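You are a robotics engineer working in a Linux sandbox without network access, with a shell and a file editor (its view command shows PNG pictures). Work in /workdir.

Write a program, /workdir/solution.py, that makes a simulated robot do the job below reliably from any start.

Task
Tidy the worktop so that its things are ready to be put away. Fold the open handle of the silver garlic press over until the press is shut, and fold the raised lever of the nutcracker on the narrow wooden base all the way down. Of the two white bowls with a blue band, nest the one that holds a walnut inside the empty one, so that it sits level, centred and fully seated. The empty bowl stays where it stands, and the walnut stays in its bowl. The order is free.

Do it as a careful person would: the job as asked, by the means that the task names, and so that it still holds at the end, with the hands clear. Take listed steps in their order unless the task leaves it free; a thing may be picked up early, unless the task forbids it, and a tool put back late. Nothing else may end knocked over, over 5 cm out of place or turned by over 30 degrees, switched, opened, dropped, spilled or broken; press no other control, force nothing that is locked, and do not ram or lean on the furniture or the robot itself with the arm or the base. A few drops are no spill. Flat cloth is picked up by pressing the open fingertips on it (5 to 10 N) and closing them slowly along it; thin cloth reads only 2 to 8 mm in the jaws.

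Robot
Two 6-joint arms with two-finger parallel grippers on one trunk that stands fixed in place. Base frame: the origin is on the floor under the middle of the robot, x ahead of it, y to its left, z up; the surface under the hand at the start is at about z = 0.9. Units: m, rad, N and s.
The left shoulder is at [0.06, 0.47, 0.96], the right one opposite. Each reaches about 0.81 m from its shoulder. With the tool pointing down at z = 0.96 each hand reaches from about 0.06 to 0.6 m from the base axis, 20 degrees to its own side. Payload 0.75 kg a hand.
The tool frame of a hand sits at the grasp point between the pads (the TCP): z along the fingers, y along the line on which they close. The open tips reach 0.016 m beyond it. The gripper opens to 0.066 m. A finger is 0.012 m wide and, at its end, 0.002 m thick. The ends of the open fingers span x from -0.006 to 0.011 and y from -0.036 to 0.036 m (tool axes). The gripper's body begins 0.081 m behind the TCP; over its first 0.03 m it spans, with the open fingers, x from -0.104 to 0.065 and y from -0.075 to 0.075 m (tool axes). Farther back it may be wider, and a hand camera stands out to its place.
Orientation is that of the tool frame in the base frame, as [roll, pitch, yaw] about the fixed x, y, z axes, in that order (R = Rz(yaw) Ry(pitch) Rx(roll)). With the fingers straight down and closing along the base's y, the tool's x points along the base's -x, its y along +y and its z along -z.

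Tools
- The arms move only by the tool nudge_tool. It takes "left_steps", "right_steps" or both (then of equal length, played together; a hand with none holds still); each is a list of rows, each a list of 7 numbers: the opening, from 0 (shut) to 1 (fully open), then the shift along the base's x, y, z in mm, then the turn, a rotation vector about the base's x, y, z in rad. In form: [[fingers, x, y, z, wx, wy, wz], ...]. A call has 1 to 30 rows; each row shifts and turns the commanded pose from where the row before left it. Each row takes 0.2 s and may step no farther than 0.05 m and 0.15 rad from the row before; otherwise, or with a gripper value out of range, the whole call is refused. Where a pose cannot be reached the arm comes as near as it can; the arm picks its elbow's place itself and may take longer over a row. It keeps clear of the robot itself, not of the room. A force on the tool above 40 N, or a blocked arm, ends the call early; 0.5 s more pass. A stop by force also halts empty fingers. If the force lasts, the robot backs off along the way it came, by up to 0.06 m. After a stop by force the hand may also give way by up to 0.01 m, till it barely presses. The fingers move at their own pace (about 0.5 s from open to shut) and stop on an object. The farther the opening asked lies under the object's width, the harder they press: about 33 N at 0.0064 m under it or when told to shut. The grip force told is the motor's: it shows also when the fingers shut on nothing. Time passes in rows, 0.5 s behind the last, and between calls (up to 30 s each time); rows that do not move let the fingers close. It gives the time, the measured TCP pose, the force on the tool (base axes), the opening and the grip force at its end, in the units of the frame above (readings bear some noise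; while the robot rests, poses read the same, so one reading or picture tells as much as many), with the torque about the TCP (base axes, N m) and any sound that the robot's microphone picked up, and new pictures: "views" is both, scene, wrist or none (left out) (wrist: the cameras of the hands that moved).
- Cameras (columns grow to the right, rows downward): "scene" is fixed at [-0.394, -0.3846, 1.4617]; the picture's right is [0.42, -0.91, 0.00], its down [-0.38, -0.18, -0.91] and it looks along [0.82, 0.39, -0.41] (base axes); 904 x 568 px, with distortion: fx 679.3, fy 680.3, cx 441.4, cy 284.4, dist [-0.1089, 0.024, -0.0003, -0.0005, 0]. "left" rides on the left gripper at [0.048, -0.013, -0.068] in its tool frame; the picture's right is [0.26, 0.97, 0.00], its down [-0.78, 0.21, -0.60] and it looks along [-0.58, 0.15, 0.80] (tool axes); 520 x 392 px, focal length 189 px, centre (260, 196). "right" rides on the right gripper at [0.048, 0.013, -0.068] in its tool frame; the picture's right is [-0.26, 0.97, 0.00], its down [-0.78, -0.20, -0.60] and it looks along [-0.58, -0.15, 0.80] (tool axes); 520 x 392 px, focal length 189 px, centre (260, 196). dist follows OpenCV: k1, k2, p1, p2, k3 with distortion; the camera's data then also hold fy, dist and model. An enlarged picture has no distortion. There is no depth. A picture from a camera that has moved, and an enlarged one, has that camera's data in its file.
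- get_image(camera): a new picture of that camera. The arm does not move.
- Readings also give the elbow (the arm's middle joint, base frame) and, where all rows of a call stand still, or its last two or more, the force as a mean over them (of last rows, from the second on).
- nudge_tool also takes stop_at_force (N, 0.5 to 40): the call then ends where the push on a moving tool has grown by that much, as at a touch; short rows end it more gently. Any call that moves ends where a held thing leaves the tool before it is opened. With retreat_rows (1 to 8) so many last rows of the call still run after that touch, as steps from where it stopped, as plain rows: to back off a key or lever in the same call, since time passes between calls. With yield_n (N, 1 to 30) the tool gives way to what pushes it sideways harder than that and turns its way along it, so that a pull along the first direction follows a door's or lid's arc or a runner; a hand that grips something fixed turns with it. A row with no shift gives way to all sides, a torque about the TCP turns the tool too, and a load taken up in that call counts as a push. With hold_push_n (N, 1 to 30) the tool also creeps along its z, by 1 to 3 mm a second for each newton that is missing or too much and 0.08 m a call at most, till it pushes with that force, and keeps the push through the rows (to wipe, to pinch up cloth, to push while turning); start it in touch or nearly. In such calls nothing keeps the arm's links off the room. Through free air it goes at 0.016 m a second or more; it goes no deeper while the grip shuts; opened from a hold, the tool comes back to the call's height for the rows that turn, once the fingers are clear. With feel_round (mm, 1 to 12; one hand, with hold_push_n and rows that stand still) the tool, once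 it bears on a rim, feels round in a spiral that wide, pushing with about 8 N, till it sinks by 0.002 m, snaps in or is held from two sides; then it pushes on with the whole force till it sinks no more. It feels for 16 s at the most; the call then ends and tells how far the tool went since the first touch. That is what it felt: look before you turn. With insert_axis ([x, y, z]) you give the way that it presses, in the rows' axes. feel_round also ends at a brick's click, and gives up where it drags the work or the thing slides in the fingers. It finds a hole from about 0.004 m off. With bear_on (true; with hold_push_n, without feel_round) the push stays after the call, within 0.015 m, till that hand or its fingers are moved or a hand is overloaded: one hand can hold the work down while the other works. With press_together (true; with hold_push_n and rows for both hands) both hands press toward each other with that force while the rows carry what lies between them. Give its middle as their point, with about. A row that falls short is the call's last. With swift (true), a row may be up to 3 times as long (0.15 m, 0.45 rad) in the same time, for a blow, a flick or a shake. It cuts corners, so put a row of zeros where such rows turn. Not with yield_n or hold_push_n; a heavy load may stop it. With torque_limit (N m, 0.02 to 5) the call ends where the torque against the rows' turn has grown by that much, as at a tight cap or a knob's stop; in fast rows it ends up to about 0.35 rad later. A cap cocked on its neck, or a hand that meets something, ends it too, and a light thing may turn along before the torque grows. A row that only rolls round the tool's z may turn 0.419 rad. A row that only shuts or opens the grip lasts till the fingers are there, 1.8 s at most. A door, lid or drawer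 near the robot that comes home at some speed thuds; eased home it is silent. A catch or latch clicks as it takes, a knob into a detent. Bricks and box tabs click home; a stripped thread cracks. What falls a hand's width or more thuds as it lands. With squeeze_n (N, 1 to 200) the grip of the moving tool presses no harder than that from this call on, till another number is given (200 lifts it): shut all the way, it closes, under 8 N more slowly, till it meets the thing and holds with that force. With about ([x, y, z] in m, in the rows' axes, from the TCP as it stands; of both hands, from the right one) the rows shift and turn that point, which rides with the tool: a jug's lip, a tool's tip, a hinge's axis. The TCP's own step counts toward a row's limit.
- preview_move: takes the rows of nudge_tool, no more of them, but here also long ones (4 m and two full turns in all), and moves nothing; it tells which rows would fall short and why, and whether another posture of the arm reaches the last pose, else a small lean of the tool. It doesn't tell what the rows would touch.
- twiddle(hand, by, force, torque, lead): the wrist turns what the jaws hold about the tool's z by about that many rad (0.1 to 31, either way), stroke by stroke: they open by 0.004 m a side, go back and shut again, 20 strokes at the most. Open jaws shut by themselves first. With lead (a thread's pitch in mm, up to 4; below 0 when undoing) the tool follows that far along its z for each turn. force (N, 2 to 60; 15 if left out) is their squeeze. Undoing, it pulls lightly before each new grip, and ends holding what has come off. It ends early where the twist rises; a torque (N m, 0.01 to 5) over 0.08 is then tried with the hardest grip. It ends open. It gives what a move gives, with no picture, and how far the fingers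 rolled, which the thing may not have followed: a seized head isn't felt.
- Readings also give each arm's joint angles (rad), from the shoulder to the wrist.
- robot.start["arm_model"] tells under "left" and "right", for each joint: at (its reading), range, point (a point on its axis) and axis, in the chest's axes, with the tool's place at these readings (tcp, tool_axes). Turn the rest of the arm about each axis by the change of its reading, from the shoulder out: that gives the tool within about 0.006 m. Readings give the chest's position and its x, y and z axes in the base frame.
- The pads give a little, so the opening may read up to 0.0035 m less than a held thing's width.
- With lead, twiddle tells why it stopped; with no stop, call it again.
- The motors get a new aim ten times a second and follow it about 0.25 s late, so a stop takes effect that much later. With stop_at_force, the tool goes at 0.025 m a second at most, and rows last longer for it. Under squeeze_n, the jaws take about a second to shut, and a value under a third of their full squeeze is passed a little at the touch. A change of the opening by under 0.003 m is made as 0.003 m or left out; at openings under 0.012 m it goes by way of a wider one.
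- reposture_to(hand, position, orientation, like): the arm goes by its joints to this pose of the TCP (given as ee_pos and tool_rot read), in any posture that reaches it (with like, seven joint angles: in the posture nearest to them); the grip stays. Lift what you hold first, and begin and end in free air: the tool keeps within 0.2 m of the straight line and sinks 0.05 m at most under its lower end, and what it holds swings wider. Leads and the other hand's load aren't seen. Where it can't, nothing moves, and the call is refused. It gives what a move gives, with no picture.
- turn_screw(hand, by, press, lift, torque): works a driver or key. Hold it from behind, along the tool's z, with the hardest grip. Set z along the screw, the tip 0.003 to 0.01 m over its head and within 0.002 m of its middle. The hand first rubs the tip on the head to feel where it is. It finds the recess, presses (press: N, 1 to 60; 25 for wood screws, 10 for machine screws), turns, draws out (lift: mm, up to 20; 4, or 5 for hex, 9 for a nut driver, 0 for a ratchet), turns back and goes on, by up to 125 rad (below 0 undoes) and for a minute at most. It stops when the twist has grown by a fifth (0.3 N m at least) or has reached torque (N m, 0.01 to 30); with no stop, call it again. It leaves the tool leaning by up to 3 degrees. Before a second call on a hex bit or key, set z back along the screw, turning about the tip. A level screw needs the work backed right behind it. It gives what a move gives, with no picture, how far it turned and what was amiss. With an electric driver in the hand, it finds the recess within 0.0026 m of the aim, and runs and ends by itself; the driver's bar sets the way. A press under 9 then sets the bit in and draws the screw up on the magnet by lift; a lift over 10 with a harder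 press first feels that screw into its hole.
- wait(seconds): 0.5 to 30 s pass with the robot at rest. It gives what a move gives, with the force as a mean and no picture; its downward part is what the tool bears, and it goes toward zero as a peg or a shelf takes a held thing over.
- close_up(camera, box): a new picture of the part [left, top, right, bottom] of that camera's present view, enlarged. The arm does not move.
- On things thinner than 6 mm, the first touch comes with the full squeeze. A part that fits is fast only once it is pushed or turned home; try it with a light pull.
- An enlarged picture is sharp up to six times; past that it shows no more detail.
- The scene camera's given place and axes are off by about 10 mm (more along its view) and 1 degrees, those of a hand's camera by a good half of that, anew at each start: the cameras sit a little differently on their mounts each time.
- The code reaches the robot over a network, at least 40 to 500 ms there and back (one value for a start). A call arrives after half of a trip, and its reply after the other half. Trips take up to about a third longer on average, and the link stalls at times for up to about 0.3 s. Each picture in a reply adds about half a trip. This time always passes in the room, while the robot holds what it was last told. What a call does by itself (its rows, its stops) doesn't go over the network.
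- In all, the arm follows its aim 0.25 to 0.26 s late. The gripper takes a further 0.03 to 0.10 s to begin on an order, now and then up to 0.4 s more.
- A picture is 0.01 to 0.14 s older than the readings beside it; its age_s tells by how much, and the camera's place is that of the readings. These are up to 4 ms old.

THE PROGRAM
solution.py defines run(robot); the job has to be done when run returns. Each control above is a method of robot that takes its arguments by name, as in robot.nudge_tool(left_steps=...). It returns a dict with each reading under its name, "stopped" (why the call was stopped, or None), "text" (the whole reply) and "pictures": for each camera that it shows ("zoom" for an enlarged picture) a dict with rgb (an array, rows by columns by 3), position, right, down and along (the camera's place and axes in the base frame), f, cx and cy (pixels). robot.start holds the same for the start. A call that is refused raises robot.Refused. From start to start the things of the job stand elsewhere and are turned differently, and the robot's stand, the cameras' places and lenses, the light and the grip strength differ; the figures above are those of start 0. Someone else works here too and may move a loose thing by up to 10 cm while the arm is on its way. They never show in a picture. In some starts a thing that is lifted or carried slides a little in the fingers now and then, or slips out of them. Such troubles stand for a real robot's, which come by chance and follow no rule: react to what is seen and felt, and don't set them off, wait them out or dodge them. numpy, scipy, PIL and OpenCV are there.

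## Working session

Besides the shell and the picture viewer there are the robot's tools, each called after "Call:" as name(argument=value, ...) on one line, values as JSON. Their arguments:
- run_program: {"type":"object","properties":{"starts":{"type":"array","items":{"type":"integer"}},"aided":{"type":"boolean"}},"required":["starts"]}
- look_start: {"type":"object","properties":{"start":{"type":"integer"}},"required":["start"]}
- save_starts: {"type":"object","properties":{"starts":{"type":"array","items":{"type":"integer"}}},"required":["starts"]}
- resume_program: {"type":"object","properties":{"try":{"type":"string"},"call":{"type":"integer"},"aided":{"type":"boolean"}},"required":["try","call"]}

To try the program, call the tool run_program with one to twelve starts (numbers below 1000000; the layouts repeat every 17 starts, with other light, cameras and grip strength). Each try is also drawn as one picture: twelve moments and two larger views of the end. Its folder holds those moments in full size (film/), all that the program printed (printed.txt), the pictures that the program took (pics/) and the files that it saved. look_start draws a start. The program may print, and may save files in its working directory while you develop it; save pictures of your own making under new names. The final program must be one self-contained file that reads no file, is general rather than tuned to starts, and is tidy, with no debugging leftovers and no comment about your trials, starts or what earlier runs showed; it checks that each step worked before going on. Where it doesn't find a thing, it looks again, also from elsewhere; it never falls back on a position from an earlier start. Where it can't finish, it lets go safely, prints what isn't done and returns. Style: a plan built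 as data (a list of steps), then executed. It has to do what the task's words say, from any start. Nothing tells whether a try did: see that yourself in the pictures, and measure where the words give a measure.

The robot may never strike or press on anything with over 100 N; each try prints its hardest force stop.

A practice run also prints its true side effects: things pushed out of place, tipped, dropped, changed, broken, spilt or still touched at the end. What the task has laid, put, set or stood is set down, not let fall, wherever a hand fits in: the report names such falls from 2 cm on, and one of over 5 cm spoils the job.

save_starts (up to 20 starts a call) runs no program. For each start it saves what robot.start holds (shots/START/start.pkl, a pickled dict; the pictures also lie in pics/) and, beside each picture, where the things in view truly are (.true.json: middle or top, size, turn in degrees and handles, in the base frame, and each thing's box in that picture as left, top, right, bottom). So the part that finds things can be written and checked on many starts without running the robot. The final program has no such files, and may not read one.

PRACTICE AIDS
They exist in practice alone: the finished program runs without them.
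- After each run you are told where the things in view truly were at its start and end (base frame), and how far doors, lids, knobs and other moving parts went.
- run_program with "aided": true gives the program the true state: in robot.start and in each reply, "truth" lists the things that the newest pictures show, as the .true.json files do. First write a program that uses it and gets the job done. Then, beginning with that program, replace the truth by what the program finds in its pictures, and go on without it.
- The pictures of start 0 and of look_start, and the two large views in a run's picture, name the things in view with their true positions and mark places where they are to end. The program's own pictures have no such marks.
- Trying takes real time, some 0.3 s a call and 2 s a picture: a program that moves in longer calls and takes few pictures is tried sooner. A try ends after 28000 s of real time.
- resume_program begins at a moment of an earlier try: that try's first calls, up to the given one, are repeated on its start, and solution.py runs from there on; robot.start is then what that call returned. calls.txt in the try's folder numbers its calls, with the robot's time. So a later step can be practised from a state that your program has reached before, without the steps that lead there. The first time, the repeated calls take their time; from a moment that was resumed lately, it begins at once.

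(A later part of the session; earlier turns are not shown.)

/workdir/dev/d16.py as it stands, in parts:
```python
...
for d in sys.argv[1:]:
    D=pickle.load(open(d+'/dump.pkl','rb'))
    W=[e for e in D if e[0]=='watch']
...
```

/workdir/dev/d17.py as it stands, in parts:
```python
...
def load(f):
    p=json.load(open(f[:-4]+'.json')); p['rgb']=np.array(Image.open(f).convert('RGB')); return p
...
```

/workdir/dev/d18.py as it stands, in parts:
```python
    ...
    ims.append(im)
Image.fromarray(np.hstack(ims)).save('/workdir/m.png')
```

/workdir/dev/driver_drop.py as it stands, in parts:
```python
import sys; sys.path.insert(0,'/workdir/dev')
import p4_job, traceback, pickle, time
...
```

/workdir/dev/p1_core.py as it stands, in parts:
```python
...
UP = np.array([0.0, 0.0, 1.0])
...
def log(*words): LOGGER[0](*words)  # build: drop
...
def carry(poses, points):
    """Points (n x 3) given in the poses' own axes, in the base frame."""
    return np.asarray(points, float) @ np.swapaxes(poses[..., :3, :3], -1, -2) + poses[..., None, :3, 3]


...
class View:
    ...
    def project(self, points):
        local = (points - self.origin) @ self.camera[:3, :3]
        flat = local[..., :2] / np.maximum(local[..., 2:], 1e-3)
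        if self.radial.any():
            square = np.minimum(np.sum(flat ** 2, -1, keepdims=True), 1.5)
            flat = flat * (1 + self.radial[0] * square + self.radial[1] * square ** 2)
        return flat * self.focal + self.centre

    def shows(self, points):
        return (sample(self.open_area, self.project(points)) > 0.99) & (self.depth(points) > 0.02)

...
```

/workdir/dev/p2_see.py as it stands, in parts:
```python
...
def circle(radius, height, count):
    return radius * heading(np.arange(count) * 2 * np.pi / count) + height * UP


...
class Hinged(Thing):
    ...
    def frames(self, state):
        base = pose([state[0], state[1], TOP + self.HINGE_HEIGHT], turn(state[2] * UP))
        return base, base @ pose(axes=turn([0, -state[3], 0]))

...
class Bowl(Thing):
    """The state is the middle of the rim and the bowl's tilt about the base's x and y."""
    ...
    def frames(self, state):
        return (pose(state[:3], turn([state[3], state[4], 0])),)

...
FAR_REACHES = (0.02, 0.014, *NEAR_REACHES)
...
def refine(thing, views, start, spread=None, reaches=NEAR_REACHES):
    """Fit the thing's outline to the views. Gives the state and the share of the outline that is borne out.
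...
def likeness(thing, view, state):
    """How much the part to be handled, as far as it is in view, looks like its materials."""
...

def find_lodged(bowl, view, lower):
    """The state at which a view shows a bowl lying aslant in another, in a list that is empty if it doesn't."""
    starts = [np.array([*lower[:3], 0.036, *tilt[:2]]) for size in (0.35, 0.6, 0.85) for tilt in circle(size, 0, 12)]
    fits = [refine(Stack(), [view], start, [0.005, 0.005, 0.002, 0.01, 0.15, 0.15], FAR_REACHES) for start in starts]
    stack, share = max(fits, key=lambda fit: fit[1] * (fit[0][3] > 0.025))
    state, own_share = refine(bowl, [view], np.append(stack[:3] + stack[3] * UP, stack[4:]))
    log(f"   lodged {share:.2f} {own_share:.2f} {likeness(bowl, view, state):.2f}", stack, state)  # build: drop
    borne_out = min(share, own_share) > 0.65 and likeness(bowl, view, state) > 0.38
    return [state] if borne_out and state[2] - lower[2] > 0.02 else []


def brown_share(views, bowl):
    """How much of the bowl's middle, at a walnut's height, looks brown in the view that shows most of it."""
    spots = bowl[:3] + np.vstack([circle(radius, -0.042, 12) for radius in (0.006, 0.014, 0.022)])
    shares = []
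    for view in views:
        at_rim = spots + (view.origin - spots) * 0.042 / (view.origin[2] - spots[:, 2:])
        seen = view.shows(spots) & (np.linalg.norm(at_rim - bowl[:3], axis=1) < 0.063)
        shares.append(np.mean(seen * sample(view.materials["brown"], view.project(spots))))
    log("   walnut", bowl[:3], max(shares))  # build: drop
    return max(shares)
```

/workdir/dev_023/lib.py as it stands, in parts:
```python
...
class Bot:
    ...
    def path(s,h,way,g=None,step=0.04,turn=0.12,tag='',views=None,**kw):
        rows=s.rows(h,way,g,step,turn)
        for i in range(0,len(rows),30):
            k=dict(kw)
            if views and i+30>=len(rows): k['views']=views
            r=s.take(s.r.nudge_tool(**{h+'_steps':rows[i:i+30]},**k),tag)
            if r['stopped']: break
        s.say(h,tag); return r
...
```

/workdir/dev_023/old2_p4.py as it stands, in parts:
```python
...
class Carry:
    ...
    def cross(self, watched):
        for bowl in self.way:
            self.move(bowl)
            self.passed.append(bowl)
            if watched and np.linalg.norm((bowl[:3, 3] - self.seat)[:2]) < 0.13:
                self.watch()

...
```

```bash
cd /workdir; for s in 175 176 177 178; do echo == $s; sed -n '/FAULT/,$p' runs/027_start$s/log.txt | grep -v "   empty\|watch" | cut -c1-170 | head -26; done
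```

```text
== 175
[313s #143] FAULT drop 0.035 202.67800231663423
[320s #148] SETBACK forced drop
[331s #152]    bowl with the walnut score 0.76 share 0.58 support 0.29 [ 0.509 -0.003  0.973  0.001  0.003]
[331s #152]    lodged 0.52 0.51 0.46 [ 0.509 -0.003  0.973  0.054 -0.055  0.6  ] [ 0.507 -0.009  1.029 -0.043  0.619]
[340s #154]    bowl with the walnut score 0.54 share 0.45 support 0.18 [0.542 0.006 0.996 0.003 0.149]
[340s #154]    bowl with the walnut score 0.52 share 0.69 support 0.30 [ 0.493 -0.01   0.996  0.056 -0.11 ]
[340s #154] stack [ 0.493 -0.01   0.972] rise 24.2 share 0.00 [ 3.059 -6.382]
[340s #154] SETBACK the one bowl does not show centred in the other
[345s #156]    bowl with the walnut score 0.73 share 0.64 support 0.30 [ 0.51  -0.004  0.975  0.011 -0.034]
[345s #156]    lodged 0.72 0.80 0.64 [ 0.509 -0.003  0.973  0.046 -0.165  0.637] [ 0.516 -0.012  1.016 -0.166  0.637]
[345s #156] left [array([0.291, 0.05 , 0.023, 0.052]), array([103.,   0.])]
[372s #163] confirm bowl with the walnut share 0.01 moved 1.7
[372s #163]    lodged 0.98 0.98 0.43 [ 0.516 -0.001  0.971  0.034 -0.249  0.673] [ 0.517 -0.002  1.005 -0.249  0.67 ]
[381s #167] SETBACK the bowl with the walnut no longer shows where it was
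[393s #171]    bowl with the walnut score 0.62 share 0.70 support 0.33 [ 0.509 -0.004  0.973  0.002  0.003]
[393s #171]    bowl with the walnut score 0.52 share 0.42 support 0.10 [ 0.597  0.089  0.963 -0.067  0.007]
[393s #171]    lodged 0.79 0.87 0.65 [ 0.51  -0.003  0.97   0.041 -0.232  0.67 ] [ 0.515 -0.006  1.009 -0.231  0.672]
[393s #171] left [array([0.476, 0.051, 0.023, 0.051]), array([95.,  0.])]
[420s #179] confirm bowl with the walnut share 0.39 moved 5.5
[426s #183] confirm bowl with the walnut share 0.35 moved 8.0
[426s #183]    lodged 0.82 0.79 0.43 [ 0.515  0.011  0.971  0.037 -0.225  0.692] [ 0.515  0.012  1.009 -0.219  0.689]
[434s #187] SETBACK the bowl with the walnut no longer shows where it was
[449s #192]    bowl with the walnut score 0.52 share 0.67 support 0.26 [ 0.51  -0.001  0.972 -0.022  0.006]
[449s #192]    lodged 0.58 0.56 0.26 [ 0.51  -0.001  0.97   0.033 -0.614 -0.28 ] [ 0.511 -0.001  1.003 -0.6   -0.255]
[458s #194]    bowl with the walnut score 0.52 share 0.65 support 0.27 [ 0.511 -0.002  0.971 -0.029 -0.001]
[458s #194]    lodged 0.57 0.93 0.47 [ 0.513  0.     0.971  0.04  -0.228  0.646] [ 0.518 -0.001  1.005 -0.257  0.682]
== 176
[318s #144] FAULT drop 0.03 327.0009059578216
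[324s #149] SETBACK forced drop
[333s #153]    lodged 0.81 0.80 0.41 [ 0.589  0.151  0.976  0.029 -0.348 -0.585] [ 0.589  0.151  1.005 -0.346 -0.585]
[333s #153] SETBACK neither arm can bring the bowl with the walnut to the empty one
[333s #153]    walnut [0.589 0.151 1.005] 0.5527332
[345s #155]    bowl with the walnut score 0.67 share 0.56 support 0.29 [0.592 0.149 0.97  0.008 0.013]
[345s #155]    lodged 0.90 0.89 0.38 [ 0.59   0.151  0.974  0.031 -0.367 -0.575] [ 0.588  0.152  1.004 -0.361 -0.608]
[352s #157]    bowl with the walnut score 0.55 share 0.49 support 0.23 [ 0.593  0.149  0.971 -0.015 -0.02 ]
[352s #157]    lodged 0.91 0.90 0.43 [ 0.59   0.151  0.975  0.028 -0.377 -0.555] [ 0.59   0.151  1.004 -0.371 -0.566]
[352s #157] SETBACK neither arm can bring the bowl with the walnut to the empty one
[365s #158] cpu 67.072271501
== 177
[293s #145] FAULT drop 0.035 174.87056481861208
[299s #150] SETBACK forced drop
[309s #154]    bowl with the walnut score 0.79 share 0.57 support 0.28 [ 0.654  0.143  0.973 -0.007 -0.013]
[309s #154]    lodged 0.62 0.57 0.50 [ 0.654  0.143  0.971  0.049 -0.116  0.616] [ 0.659  0.156  1.014 -0.084  0.596]
[318s #156]    bowl with the walnut score 0.63 share 0.67 support 0.31 [ 0.641  0.146  0.99   0.017 -0.093]
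[318s #156] stack [0.642 0.146 0.972] rise 18.1 share 0.00 [ 0.929 -5.536]
[318s #156] SETBACK the one bowl does not show centred in the other
[321s #158]    bowl with the walnut score 0.72 share 0.65 support 0.35 [ 0.655  0.142  0.968 -0.005  0.042]
[321s #158]    lodged 0.47 0.45 0.27 [0.654 0.144 0.972 0.035 0.003 0.708] [0.653 0.144 1.007 0.008 0.716]
[328s #160]    lodged 0.94 0.79 0.56 [0.654 0.143 0.972 0.035 0.022 0.735] [0.656 0.146 1.006 0.02  0.737]
[328s #160] SETBACK neither arm can bring the bowl with the walnut to the empty one
[328s #160]    walnut [0.656 0.146 1.006] 0.0
[345s #162]    lodged 0.84 0.76 0.52 [ 0.663  0.144  0.972  0.032 -0.012  0.701] [ 0.663  0.144  1.003 -0.012  0.696]
[345s #162]    walnut [0.663 0.144 1.003] 0.0
[350s #164]    lodged 0.77 0.78 0.62 [ 0.653  0.145  0.973  0.037 -0.007  0.718] [ 0.652  0.148  1.01  -0.008  0.719]
[350s #164]    walnut [0.652 0.148 1.01 ] 0.0
[358s #166]    bowl with the walnut score 0.61 share 0.47 support 0.20 [0.656 0.141 0.972 0.036 0.034]
[358s #166]    lodged 0.78 0.77 0.60 [ 0.662  0.144  0.972  0.033 -0.011  0.702] [ 0.663  0.144  1.004 -0.013  0.699]
[358s #166]    walnut [0.663 0.144 1.004] 0.0
[364s #168]    lodged 0.79 0.78 0.66 [ 0.653  0.144  0.973  0.037 -0.004  0.723] [ 0.652  0.146  1.011 -0.005  0.724]
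[364s #168]    walnut [0.652 0.146 1.011] 0.0
[371s #170]    bowl with the walnut score 0.70 share 0.73 support 0.32 [ 0.654  0.144  0.973 -0.011 -0.019]
[371s #170]    lodged 0.76 0.81 0.59 [ 0.654  0.144  0.972  0.041 -0.008  0.672] [ 0.651  0.13   1.015 -0.01   0.673]
[371s #170] SETBACK neither arm can bring the bowl with the walnut to the empty one
[371s #170]    walnut [0.651 0.13  1.015] 0.0
[385s #172]    bowl with the walnut score 0.36 share 0.42 support 0.10 [0.752 0.08  0.968 0.016 0.009]
== 178
[458s #190] FAULT drop 0.04 273.759070332824
[466s #195] SETBACK forced drop
[478s #199]    bowl with the walnut score 0.62 share 0.65 support 0.28 [ 0.51  -0.022  0.972  0.     0.001]
[478s #199]    lodged 0.54 0.53 0.32 [ 0.511 -0.019  0.969  0.03   0.861 -0.424] [ 0.511 -0.018  0.998  0.871 -0.426]
[488s #201]    bowl with the walnut score 0.60 share 0.74 support 0.26 [ 0.51  -0.023  0.972 -0.006  0.012]
[488s #201]    lodged 0.62 0.68 0.51 [ 0.51  -0.023  0.973  0.041 -0.685 -0.119] [ 0.501 -0.024  1.013 -0.68  -0.111]
[497s #203]    bowl with the walnut score 0.55 share 0.51 support 0.19 [ 0.484 -0.022  0.991  0.109 -0.022]
[497s #203]    lodged 0.72 0.70 0.52 [ 0.506 -0.023  0.975  0.034 -0.711 -0.049] [ 0.5   -0.028  1.012 -0.709 -0.047]
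[497s #203] right [array([0.268, 0.032, 0.023, 0.05 ]), array([131.,   0.])]
[519s #208] confirm bowl with the walnut share 0.03 moved 1.2
[519s #208]    bowl with the walnut score 0.36 share 0.44 support 0.06 [ 0.625 -0.029  0.969 -0.052 -0.05 ]
[519s #208]    lodged 0.93 0.93 0.42 [ 0.51  -0.016  0.971  0.035 -0.684 -0.113] [ 0.51  -0.016  1.006 -0.683 -0.115]
[530s #212] SETBACK the bowl with the walnut no longer shows where it was
[544s #217]    lodged 0.62 0.63 0.40 [ 0.508 -0.022  0.975  0.04  -0.714 -0.101] [ 0.501 -0.023  1.018 -0.722 -0.087]
[554s #219]    lodged 0.50 0.51 0.21 [ 0.512 -0.018  0.967  0.031  0.677 -0.302] [ 0.512 -0.017  0.997  0.687 -0.295]
[563s #221]    lodged 0.86 0.96 0.42 [ 0.51  -0.022  0.972  0.041 -0.698 -0.104] [ 0.509 -0.017  1.008 -0.691 -0.104]
[563s #221] right [array([0.297, 0.032, 0.023, 0.051]), array([130.,   0.])]
[583s #227] confirm bowl with the walnut share 0.37 moved 2.5
[591s #231] confirm bowl with the walnut share 0.36 moved 2.6
[597s #234] width 0.0063
[632s #258] stack [ 0.51  -0.026  0.969] rise 18.2 share 0.84 [ 0.683 -0.754]
[655s #267]    bowl with the walnut score 0.83 share 0.96 support 0.50 [ 0.511 -0.023  0.989  0.015 -0.003]
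[655s #267]    bowl with the walnut score 0.38 share 0.41 support 0.17 [ 0.535  0.015  0.979 -0.021  0.068]
[655s #267] stack [ 0.511 -0.023  0.97 ] rise 18.4 share 0.96 [ 0.762 -0.081]
[655s #267]    walnut [ 0.511 -0.023  0.989] 0.3680903
[662s #268] cpu 122.207539965
```

```bash
cd /workdir; cat > dev/d19.py <<'EOF'
import sys,pickle; sys.path.insert(0,'/workdir/dev')
from p4_job import *
from PIL import Image
ims=[]
for d in sys.argv[1:]:
    D=pickle.load(open(d+'/dump.pkl','rb')); row=[]
    k=next(i for i,e in enumerate(D) if e[0]=='watch')
    k=next(i for i in range(k,len(D)) if D[i][0]=='look')
    for e in [e for e in D[k:] if e[0]!='watch'][:5]:
        im=e[2].rgb.copy(); b=Bowl('',[0]); fr=b.frames(e[3])[0]
        if e[0]=='confirm':
            for q in e[2].project(carry(fr,circle(.07,0,60))).astype(int): cv2.circle(im,tuple(map(int,q)),1,(255,0,0),-1)
        cv2.putText(im,d[-3:]+' '+e[0],(5,380),0,.8,(255,255,0),2); row.append(cv2.resize(im,None,fx=.62,fy=.62))
    ims.append(np.hstack(row+[0*row[0]]*(5-len(row))))
Image.fromarray(np.vstack(ims)).save('/workdir/m.png')
EOF
python3 dev/d19.py runs/027_start17[5-8]
```

```text
(no output)
```

View /workdir/m.png

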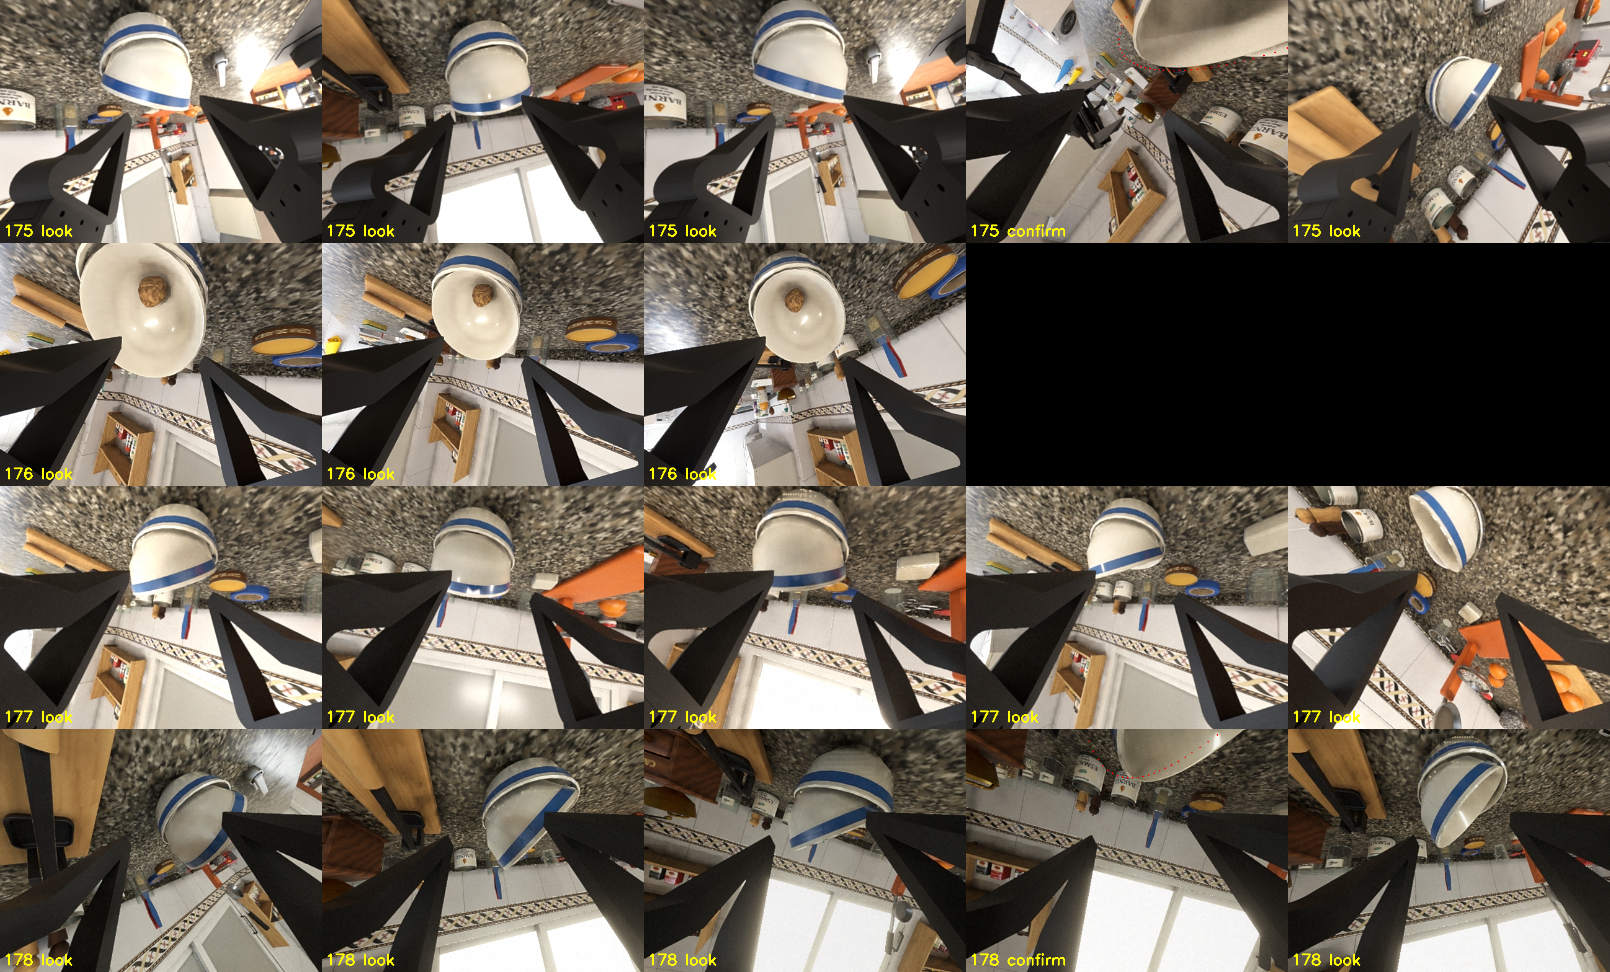

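```bash
cd /workdir; python3 - <<'EOF'
p='dev/p2_see.py'; s=open(p).read()
old=s[s.index('def find_lodged('):s.index('def brown_share(')]
new='''def find_lodged(bowl, view, lower):
    """The state at which a view shows a bowl lying aslant in another, as a list that is empty if it does not."""
    tilts = np.vstack([circle(0.35, 0, 12), circle(0.7, 0, 24)])
    middles = lower[:3] + 0.0345 * UP + 0.014 * np.cross(tilts, UP)
    state, share = max((refine(bowl, [view], start, [0.005, 0.005, 0.001, 0.05, 0.05], FAR_REACHES[1:])
                        for start in np.column_stack([middles, tilts[:, :2]])), key=lambda fit: fit[1])
    log(f"   lodged {share:.2f} {likeness(bowl, view, state):.2f}", state)  # build: drop
    return [state] if share > 0.6 and likeness(bowl, view, state) > 0.35 else []


'''
s=s.replace(old,new); open(p,'w').write(s)
EOF
cat > dev/d16.py <<'EOF'
import sys,pickle,glob; sys.path.insert(0,'/workdir/dev')
from plans import *
np.set_printoptions(precision=3,suppress=True,linewidth=190)
b=Bowl('b',[0])
for d in sys.argv[1:]:
    D=pickle.load(open(d+'/dump.pkl','rb'))
    k=next(i for i,e in enumerate(D) if e[0]=='watch')
    k=next(i for i in range(k,len(D)) if D[i][0]=='look'); empty=D[k-1][4]; print(d,empty[:3])
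    for e in [e for e in D[k:] if e[0]!='watch' and 'bowl' in e[1]][:7]:
        if e[2].shows(empty[None,:3])[0] or e[0]=='confirm': find_lodged(b,e[2],empty)
EOF
python3 dev/d16.py runs/027_start17[5-8] runs/025_start175 runs/025_start174 runs/023_start164 runs/021_start149 runs/022_start152
```

```text
runs/027_start175 [0.504 0.001 0.972]
   lodged 0.49 0.32 [ 0.512 -0.004  1.007 -0.274  0.687]
   lodged 0.47 0.43 [ 0.51  -0.004  1.006 -0.238  0.712]
   lodged 0.61 0.49 [ 0.515 -0.003  1.008 -0.227  0.671]
   lodged 0.96 0.43 [ 0.516  0.003  1.006 -0.252  0.682]
   lodged 0.88 0.56 [ 0.526 -0.002  1.007 -0.181  0.585]
   lodged 0.96 0.46 [ 0.517  0.     1.006 -0.243  0.678]
   lodged 0.84 0.42 [ 0.516  0.011  1.008 -0.227  0.692]
runs/027_start176 [0.591 0.151 0.972]
   lodged 0.76 0.41 [ 0.589  0.151  1.006 -0.335 -0.592]
   lodged 0.93 0.38 [ 0.589  0.151  1.006 -0.309 -0.574]
   lodged 0.87 0.43 [ 0.59   0.152  1.004 -0.362 -0.537]
runs/027_start177 [0.648 0.146 0.972]
   lodged 0.59 0.22 [ 0.659  0.142  1.006 -0.008  0.695]
   lodged 0.53 0.39 [ 0.633  0.148  1.007  0.01  -0.289]
   lodged 0.46 0.27 [0.651 0.144 1.006 0.026 0.737]
   lodged 0.90 0.47 [0.656 0.148 1.006 0.021 0.736]
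   lodged 0.87 0.52 [ 0.662  0.145  1.005 -0.01   0.705]
   lodged 0.81 0.66 [ 0.656  0.145  1.007 -0.007  0.718]
   lodged 0.83 0.59 [ 0.662  0.145  1.005 -0.011  0.706]
runs/027_start178 [ 0.511 -0.022  0.97 ]
   lodged 0.51 0.37 [ 0.508 -0.04   1.004  0.374 -0.468]
   lodged 0.67 0.59 [ 0.499 -0.016  1.006 -0.692 -0.108]
   lodged 0.78 0.47 [ 0.502 -0.019  1.005 -0.709 -0.048]
   lodged 0.93 0.43 [ 0.514 -0.015  1.005 -0.675 -0.101]
   lodged 0.82 0.53 [ 0.512 -0.014  1.005 -0.682 -0.115]
   lodged 0.51 0.47 [ 0.512  0.005  1.006 -0.433 -0.173]
   lodged 0.98 0.43 [ 0.511 -0.014  1.005 -0.687 -0.107]
runs/025_start175 [0.504 0.001 0.972]
   lodged 0.75 0.64 [ 0.518 -0.004  1.007 -0.261  0.57 ]
   lodged 0.80 0.64 [ 0.511 -0.004  1.008 -0.284  0.621]
   lodged 0.79 0.60 [ 0.513 -0.005  1.007 -0.291  0.616]
runs/025_start174 [ 0.642 -0.101  0.971]
   lodged 0.85 0.42 [ 0.638 -0.102  1.004 -0.106 -0.25 ]
   lodged 0.99 0.49 [ 0.64  -0.102  1.004 -0.092 -0.249]
   lodged 0.98 0.44 [ 0.638 -0.104  1.003 -0.095 -0.25 ]
   lodged 0.51 0.51 [ 0.639 -0.101  1.003 -0.106 -0.25 ]
   lodged 0.47 0.17 [ 0.633 -0.111  1.004  0.414 -0.385]
runs/023_start164 [ 0.621 -0.097  0.971]
   lodged 0.64 0.32 [ 0.602 -0.117  1.004  0.142 -0.316]
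   lodged 0.44 0.00 [ 0.629 -0.098  1.007 -0.062  0.172]
   lodged 0.51 0.52 [ 0.616 -0.097  1.006  0.419 -0.417]
   lodged 0.41 0.31 [ 0.618 -0.097  1.004  0.355 -0.152]
runs/021_start149 [0.524 0.012 0.971]
   lodged 0.52 0.19 [ 0.523  0.006  1.005  0.377 -0.001]
   lodged 0.52 0.17 [ 0.524  0.006  1.004  0.553 -0.087]
   lodged 0.36 0.21 [0.532 0.024 1.007 0.07  0.507]
runs/022_start152 [0.691 0.083 0.973]
   lodged 0.27 0.17 [ 0.68   0.084  1.007  0.031 -0.646]
   lodged 0.18 0.25 [ 0.686  0.078  1.007  0.381 -0.493]
   lodged 0.24 0.03 [ 0.689  0.1    1.007 -0.259  0.27 ]
   lodged 0.26 0.24 [0.693 0.077 1.007 0.089 0.313]
   lodged 0.24 0.37 [0.691 0.074 1.007 0.289 0.138]
   lodged 0.30 0.39 [ 0.677  0.092  1.008 -0.384 -0.556]
   lodged 0.50 0.33 [ 0.682  0.086  1.008 -0.214 -0.055]
```

```bash
cd /workdir; sed -i 's/return \[state\] if share > 0.6 and likeness/return [state] if share > 0.65 and likeness/' dev/p2_see.py; grep -n "return \[state\]" dev/p2_see.py; cp dev/driver_drop.py solution.py
```

```text
317:    return [state] if share > 0.65 and likeness(bowl, view, state) > 0.35 else []
```

Call:
run_program(starts=[175,180,183,185], aided=true)

```text
start 175: the program ran to its end; ended at 482 s after 221 calls; force stops 0; side effects: none; picture: runs/028_start175/film.png
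truly, at the start (base frame, m): garlic press handle middle [0.39, 0.077, 0.966], turned to 150.0 degrees (shut 0.0, open 150.0); nutcracker lever middle [0.608, -0.227, 1.105], turned to -79.9 degrees (shut -80.0, open 7.0); bowl middle [0.327, -0.162, 0.935], turned -90.0 degrees; bowl top [0.5, -0.008, 0.904], turned -162.0 degrees; coffee mill crank middle [0.61, -0.402, 1.103], turned to 0.0 degrees (shut 0.0, open 360.0); garlic press middle [0.39, 0.222, 0.914], turned -90.0 degrees; sponge middle [0.43, -0.73, 0.916]; walnut middle [0.326, -0.173, 0.918], turned -91.0 degrees; kitchen scale tare button middle [0.564, -0.645, 0.919], slid to -0.0 (shut 0.0, open 0.002); lever nutcracker middle [0.53, -0.227, 0.936], turned -90.0 degrees; coffee mill middle [0.68, -0.39, 0.99], turned -80.0 degrees; orange half middle [0.615, 0.665, 0.931], turned -50.0 degrees; coffee mill drawer middle [0.67, -0.392, 0.929], slid to 0.0 (shut 0.0, open 0.075); kitchen scale middle [0.65, -0.59, 0.909], turned -90.0 degrees
truly, at the end (base frame, m): garlic press handle middle [0.39, 0.208, 0.931], turned to -0.0 degrees (shut 0.0, open 150.0); nutcracker lever middle [0.489, -0.227, 0.945], turned to 7.0 degrees (shut -80.0, open 7.0); bowl middle [0.497, -0.01, 0.953], turned -100.0 degrees; coffee mill crank middle [0.61, -0.402, 1.103], turned to 0.0 degrees (shut 0.0, open 360.0); garlic press middle [0.39, 0.222, 0.914], turned -89.0 degrees; sponge middle [0.43, -0.73, 0.916]; kitchen scale tare button middle [0.564, -0.645, 0.919], slid to -0.0 (shut 0.0, open 0.002); lever nutcracker middle [0.53, -0.227, 0.936], turned -90.0 degrees; coffee mill middle [0.68, -0.39, 0.99], turned -80.0 degrees; kitchen scale middle [0.65, -0.59, 0.909], turned -90.0 degrees;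 coffee mill drawer middle [0.67, -0.392, 0.929], slid to 0.0 (shut 0.0, open 0.075); orange half middle [0.615, 0.665, 0.931], turned -50.0 degrees
truly, parts that move: garlic press handle turns from 0 (shut) to 150 (open) degrees: 150 at the start, -0 to 150 on the way, -0 at the end; nutcracker lever turns from -80 (shut) to 7 (open) degrees: -79.9 at the start, -79.9 to 7 on the way, 7 at the end; coffee mill crank turns from 0 (shut) to 360 (open) degrees: 0 at the start, 0 to 0 on the way, 0 at the end; kitchen scale tare button slides from 0 (shut) to 2 (open) mm: -0 at the start, -0 to -0 on the way, -0 at the end; coffee mill drawer slides from 0 (shut) to 75 (open) mm: 0 at the start, 0 to 0 on the way, 0 at the end; top linen drawer slides from 0 (shut) to 400 (open) mm: 0 at the start, 0 to 0 on the way, 0 at the end; pepper mill top turns from 0 (shut) to 360 (open) degrees: -0 at the start, -0 to -0 on the way, -0 at the end; middle linen drawer slides from 0 (shut) to 400 (open) mm: 0 at the start, 0 to 0 on the way, 0 at the end
Setback in nesting the bowls: forced drop
Setback in nesting the bowls: the one bowl does not show centred in the other
Setback in nesting the bowls: the bowl with the walnut no longer shows where it was

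start 180: the program ran to its end; ended at 454 s after 182 calls; force stops 0; side effects: mixing bowl tipped; picture: runs/028_start180/film.png
truly, at the start (base frame, m): garlic press handle middle [0.49, -0.006, 0.966], turned to 150.0 degrees (shut 0.0, open 150.0); nutcracker lever middle [0.708, -0.31, 1.105], turned to -79.9 degrees (shut -80.0, open 7.0); bowl middle [0.427, -0.245, 0.935], turned -90.0 degrees; coffee mill crank middle [0.71, -0.502, 1.103], turned to 0.0 degrees (shut 0.0, open 360.0); lever nutcracker middle [0.63, -0.31, 0.936], turned -90.0 degrees
truly, at the end (base frame, m): garlic press handle middle [0.473, -0.004, 0.966], turned to 150.0 degrees (shut 0.0, open 150.0); nutcracker lever middle [0.589, -0.31, 0.945], turned to 7.0 degrees (shut -80.0, open 7.0); bowl middle [0.555, -0.058, 0.977], turned -87.0 degrees; coffee mill crank middle [0.71, -0.502, 1.103], turned to 0.0 degrees (shut 0.0, open 360.0)
truly, parts that move: garlic press handle turns from 0 (shut) to 150 (open) degrees: 150 at the start, 150 to 150 on the way, 150 at the end; nutcracker lever turns from -80 (shut) to 7 (open) degrees: -79.9 at the start, -79.9 to 7 on the way, 7 at the end; coffee mill crank turns from 0 (shut) to 360 (open) degrees: 0 at the start, 0 to 0 on the way, 0 at the end; top linen drawer slides from 0 (shut) to 400 (open) mm: 0 at the start, 0 to 0 on the way, 0 at the end; coffee mill drawer slides from 0 (shut) to 75 (open) mm: 0 at the start, 0 to 0 on the way, 0 at the end; middle linen drawer slides from 0 (shut) to 400 (open) mm: 0 at the start, 0 to 0 on the way, 0 at the end; citrus press lever turns from -75 (shut) to 8 (open) degrees: -74.9 at the start, -74.9 to -74.9 on the way, -74.9 at the end
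Setback in shutting the garlic press: the garlic press is not where it was
Setback in shutting the garlic press: the garlic press is not to be seen
Setback in shutting the garlic press: the worktop has been searched from all sides
Setback in nesting the bowls: forced drop
Setback in nesting the bowls: the bowl with the walnut is not where it was
Setback in nesting the bowls: the worktop has been searched from all sides
Setback in seeing the walnut in its bowl: the worktop has been searched from all sides
Setback in shutting the garlic press: the worktop has been searched from all sides
Setback in nesting the bowls: the worktop has been searched from all sides
Setback in seeing the walnut in its bowl: the worktop has been searched from all sides
Not done: shutting the garlic press
Not done: nesting the bowls
Not done: seeing the walnut in its bowl

start 183: the program ran to its end; ended at 479 s after 274 calls; force stops 0; side effects: none; picture: runs/028_start183/film.png
truly, at the start (base frame, m): garlic press handle middle [0.39, 0.075, 0.966], turned to 150.0 degrees (shut 0.0, open 150.0); nutcracker lever middle [0.608, -0.229, 1.105], turned to -79.9 degrees (shut -80.0, open 7.0); bowl middle [0.327, -0.164, 0.935], turned -90.0 degrees; coffee mill crank middle [0.61, -0.402, 1.103], turned to 0.0 degrees (shut 0.0, open 360.0); garlic press middle [0.39, 0.22, 0.914], turned -90.0 degrees; sponge middle [0.43, -0.73, 0.916]; walnut middle [0.326, -0.175, 0.918], turned -91.0 degrees; kitchen scale tare button middle [0.564, -0.645, 0.919], slid to -0.0 (shut 0.0, open 0.002); lever nutcracker middle [0.53, -0.229, 0.936], turned -90.0 degrees; orange half middle [0.615, 0.663, 0.931], turned -50.0 degrees; coffee mill middle [0.68, -0.39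, 0.99], turned -80.0 degrees; coffee mill drawer middle [0.67, -0.392, 0.929], slid to 0.0 (shut 0.0, open 0.075); kitchen scale middle [0.65, -0.59, 0.909], turned -90.0 degrees
truly, at the end (base frame, m): garlic press handle middle [0.39, 0.206, 0.931], turned to -0.0 degrees (shut 0.0, open 150.0); nutcracker lever middle [0.489, -0.229, 0.945], turned to 7.0 degrees (shut -80.0, open 7.0); bowl middle [0.515, 0.006, 0.953], turned -38.0 degrees; coffee mill crank middle [0.61, -0.402, 1.103], turned to 0.0 degrees (shut 0.0, open 360.0); garlic press middle [0.39, 0.22, 0.914], turned -89.0 degrees; sponge middle [0.43, -0.73, 0.916]; kitchen scale tare button middle [0.564, -0.645, 0.919], slid to -0.0 (shut 0.0, open 0.002); lever nutcracker middle [0.53, -0.229, 0.936], turned -90.0 degrees; coffee mill middle [0.68, -0.39, 0.99], turned -80.0 degrees; coffee mill drawer middle [0.67, -0.392, 0.929], slid to 0.0 (shut 0.0, open 0.075); kitchen scale middle [0.65, -0.59, 0.909], turned -90.0 degrees
truly, parts that move: garlic press handle turns from 0 (shut) to 150 (open) degrees: 150 at the start, -0 to 150 on the way, -0 at the end; nutcracker lever turns from -80 (shut) to 7 (open) degrees: -79.9 at the start, -79.9 to 7 on the way, 7 at the end; coffee mill crank turns from 0 (shut) to 360 (open) degrees: 0 at the start, 0 to 0 on the way, 0 at the end; kitchen scale tare button slides from 0 (shut) to 2 (open) mm: -0 at the start, -0 to -0 on the way, -0 at the end; coffee mill drawer slides from 0 (shut) to 75 (open) mm: 0 at the start, 0 to 0 on the way, 0 at the end; top linen drawer slides from 0 (shut) to 400 (open) mm: 0 at the start, 0 to 0 on the way, 0 at the end; pepper mill top turns from 0 (shut) to 360 (open) degrees: -0 at the start,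 -0 to -0 on the way, -0 at the end; citrus press lever turns from -75 (shut) to 8 (open) degrees: -74.9 at the start, -74.9 to -74.9 on the way, -74.9 at the end
Setback in nesting the bowls: forced drop
Setback in nesting the bowls: the bowl does not show where the hand should hold it

start 185: the program ran to its end; ended at 605 s after 269 calls; force stops 0; side effects: bowl was pushed out of place; picture: runs/028_start185/film.png
truly, at the start (base frame, m): garlic press handle middle [0.44, 0.084, 0.966], turned to 150.0 degrees (shut 0.0, open 150.0); nutcracker lever middle [0.658, -0.22, 1.105], turned to -79.9 degrees (shut -80.0, open 7.0); bowl middle [0.377, -0.155, 0.935], turned -90.0 degrees; coffee mill crank middle [0.66, -0.402, 1.103], turned to 0.0 degrees (shut 0.0, open 360.0); garlic press middle [0.44, 0.229, 0.914], turned -90.0 degrees; sponge middle [0.48, -0.73, 0.916]; walnut middle [0.376, -0.166, 0.918], turned -91.0 degrees
truly, at the end (base frame, m): garlic press handle middle [0.44, 0.216, 0.931], turned to -0.0 degrees (shut 0.0, open 150.0); nutcracker lever middle [0.539, -0.22, 0.945], turned to 7.0 degrees (shut -80.0, open 7.0); bowl middle [0.579, 0.129, 0.935], turned -175.0 degrees; sponge middle [0.48, -0.73, 0.916]; coffee mill crank middle [0.66, -0.402, 1.103], turned to 0.0 degrees (shut 0.0, open 360.0); garlic press middle [0.44, 0.229, 0.914], turned -89.0 degrees; kitchen scale tare button middle [0.614, -0.645, 0.919], slid to -0.0 (shut 0.0, open 0.002)
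truly, parts that move: garlic press handle turns from 0 (shut) to 150 (open) degrees: 150 at the start, -0 to 150 on the way, -0 at the end; nutcracker lever turns from -80 (shut) to 7 (open) degrees: -79.9 at the start, -79.9 to 7 on the way, 7 at the end; coffee mill crank turns from 0 (shut) to 360 (open) degrees: 0 at the start, 0 to 0 on the way, 0 at the end; top linen drawer slides from 0 (shut) to 400 (open) mm: 0 at the start, 0 to 0 on the way, 0 at the end; coffee mill drawer slides from 0 (shut) to 75 (open) mm: 0 at the start, 0 to 0 on the way, 0 at the end; pepper mill top turns from 0 (shut) to 360 (open) degrees: -0 at the start, -0 to -0 on the way, -0 at the end; salt mill top turns from 0 (shut) to 360 (open) degrees: -0 at the start, -0 to -0 on the way, -0 at the end; kitchen scale tare button slides from 0 (shut) to 2 (open) mm: -0 at the start, -0 to -0 on the way, -0 at the end
Setback in nesting the bowls: stopped in row 15 (left hand): the held thing left the tool; the commanded pose is now the measured one
Setback in nesting the bowls: forced drop
Setback in nesting the bowls: the empty bowl no longer shows where it was
Setback in nesting the bowls: the empty bowl is not to be seen
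Setback in nesting the bowls: the empty bowl is not to be seen
Setback in nesting the bowls: the one bowl does not show centred in the other
Setback in nesting the bowls: the empty bowl no longer shows where it was
Setback in nesting the bowls: the worktop has been searched from all sides
Not done: nesting the bowls
```

```bash
cd /workdir; cut -c1-170 runs/028_start180/log.txt | grep -v "   empty\|watch" | head -70
```

```text
[40s #23]    nutcracker score 0.87 share 0.65 support 0.55 [ 0.731 -0.318  3.129  1.39 ]
[40s #23]    nutcracker score 0.83 share 0.65 support 0.54 [ 0.732 -0.319  3.129  1.388]
[40s #23]    nutcracker score 0.76 share 0.70 support 0.58 [ 0.731 -0.319  3.129  1.389]
[40s #23]    nutcracker score 0.75 share 0.61 support 0.51 [ 0.737 -0.318  3.13   1.356]
[40s #23]    nutcracker score 0.70 share 0.66 support 0.55 [ 0.731 -0.318  3.129  1.391]
[40s #23]    nutcracker score 0.70 share 0.69 support 0.57 [ 0.732 -0.319  3.128  1.387]
[40s #23]    nutcracker score 0.68 share 0.66 support 0.55 [ 0.731 -0.318  3.13   1.391]
[40s #23]    nutcracker score 0.67 share 0.68 support 0.56 [ 0.732 -0.319  3.128  1.387]
[40s #23]    nutcracker score 0.65 share 0.55 support 0.46 [ 0.742 -0.319  3.122  1.337]
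[40s #23]    nutcracker score 0.58 share 0.66 support 0.55 [ 0.732 -0.319  3.128  1.388]
[40s #23]    nutcracker score 0.58 share 0.68 support 0.57 [ 0.732 -0.319  3.129  1.389]
[40s #23]    bowl with the walnut score 0.76 share 0.84 support 0.46 [ 0.572 -0.064  0.971 -0.002  0.004]
[40s #23]    bowl with the walnut score 0.62 share 0.96 support 0.46 [ 0.426 -0.251  0.971 -0.004  0.009]
[40s #23]    walnut [ 0.426 -0.251  0.971] 0.6592529
[40s #23]    walnut [ 0.572 -0.064  0.971] 0.0
[157s #71]    garlic press score 0.50 share 0.41 support 0.28 [ 0.77   0.258  6.227 -0.168]
[175s #73]    nutcracker score 0.86 share 0.84 support 0.52 [ 0.735 -0.317  3.13   1.404]
[175s #73]    nutcracker score 0.81 share 0.84 support 0.52 [ 0.735 -0.317  3.13   1.404]
[175s #73] angle nutcracker 80.46622107679732
[175s #73] right [ 0.773  0.634 -0.   ] [ 0.14   0.641 -0.754] [array([ 0.91 ,  0.024,  0.028, -0.004])]
[193s #77] confirm nutcracker share 0.52 moved 1.2
[201s #83] confirm nutcracker share 0.34 moved 3.7
[262s #112]    nutcracker score 0.77 share 0.69 support 0.46 [ 0.736 -0.318  3.128 -0.121]
[262s #112]    nutcracker score 0.72 share 0.69 support 0.46 [ 0.736 -0.318  3.129 -0.12 ]
[262s #112]    nutcracker score 0.72 share 0.66 support 0.44 [ 0.736 -0.318  3.128 -0.121]
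[262s #112]    nutcracker score 0.67 share 0.48 support 0.29 [ 0.75  -0.318  3.131 -0.11 ]
[262s #112]    nutcracker score 0.65 share 0.45 support 0.25 [ 0.77  -0.318  3.132 -0.088]
[262s #112]    nutcracker score 0.64 share 0.45 support 0.25 [ 0.77  -0.318  3.133 -0.088]
[262s #112]    nutcracker score 0.64 share 0.41 support 0.21 [ 0.792 -0.317  3.136 -0.069]
[262s #112]    nutcracker score 0.63 share 0.43 support 0.21 [ 0.783 -0.317  3.135 -0.076]
[262s #112] angle nutcracker -6.939866925447931
[303s #122] SETBACK the garlic press is not where it was
[346s #145] SETBACK the garlic press is not to be seen
[346s #145] SETBACK the worktop has been searched from all sides
[363s #147]    bowl with the walnut score 0.65 share 0.83 support 0.37 [ 0.43  -0.249  0.971  0.004  0.005]
[363s #147]    bowl with the walnut score 0.47 share 0.74 support 0.22 [ 0.558 -0.117  0.983 -0.039 -0.02 ]
[363s #147] right [array([1.   , 0.048, 0.033, 0.048]), array([171.,   0.])]
[380s #153] confirm bowl with the walnut share 0.39 moved 1.2
[387s #157] confirm bowl with the walnut share 0.33 moved 1.6
[393s #161] width 0.0046
[409s #168] FAULT drop 0.03 207.2751536475754
[416s #173] SETBACK forced drop
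[429s #177]    bowl with the walnut score 0.59 share 0.66 support 0.20 [ 0.575 -0.06   0.972  0.01  -0.001]
[429s #177]    lodged 0.53 0.32 [ 0.579 -0.058  1.005 -0.174  0.677]
[437s #179]    bowl with the walnut score 0.59 share 0.42 support 0.21 [ 0.557 -0.066  0.99   0.064 -0.04 ]
[437s #179]    lodged 0.56 0.46 [ 0.57  -0.068  1.004  0.378 -0.559]
[444s #181]    bowl with the walnut score 0.57 share 0.58 support 0.19 [ 0.572 -0.06   0.972 -0.004  0.035]
[444s #181]    lodged 0.62 0.38 [ 0.566 -0.067  1.004  0.212 -0.647]
[454s #182] SETBACK the bowl with the walnut is not where it was
[454s #182] SETBACK the worktop has been searched from all sides
[454s #182] SETBACK the worktop has been searched from all sides
[454s #182] SETBACK the worktop has been searched from all sides
[454s #182] SETBACK the worktop has been searched from all sides
[454s #182] SETBACK the worktop has been searched from all sides
[454s #182] cpu 92.55789692299999
```

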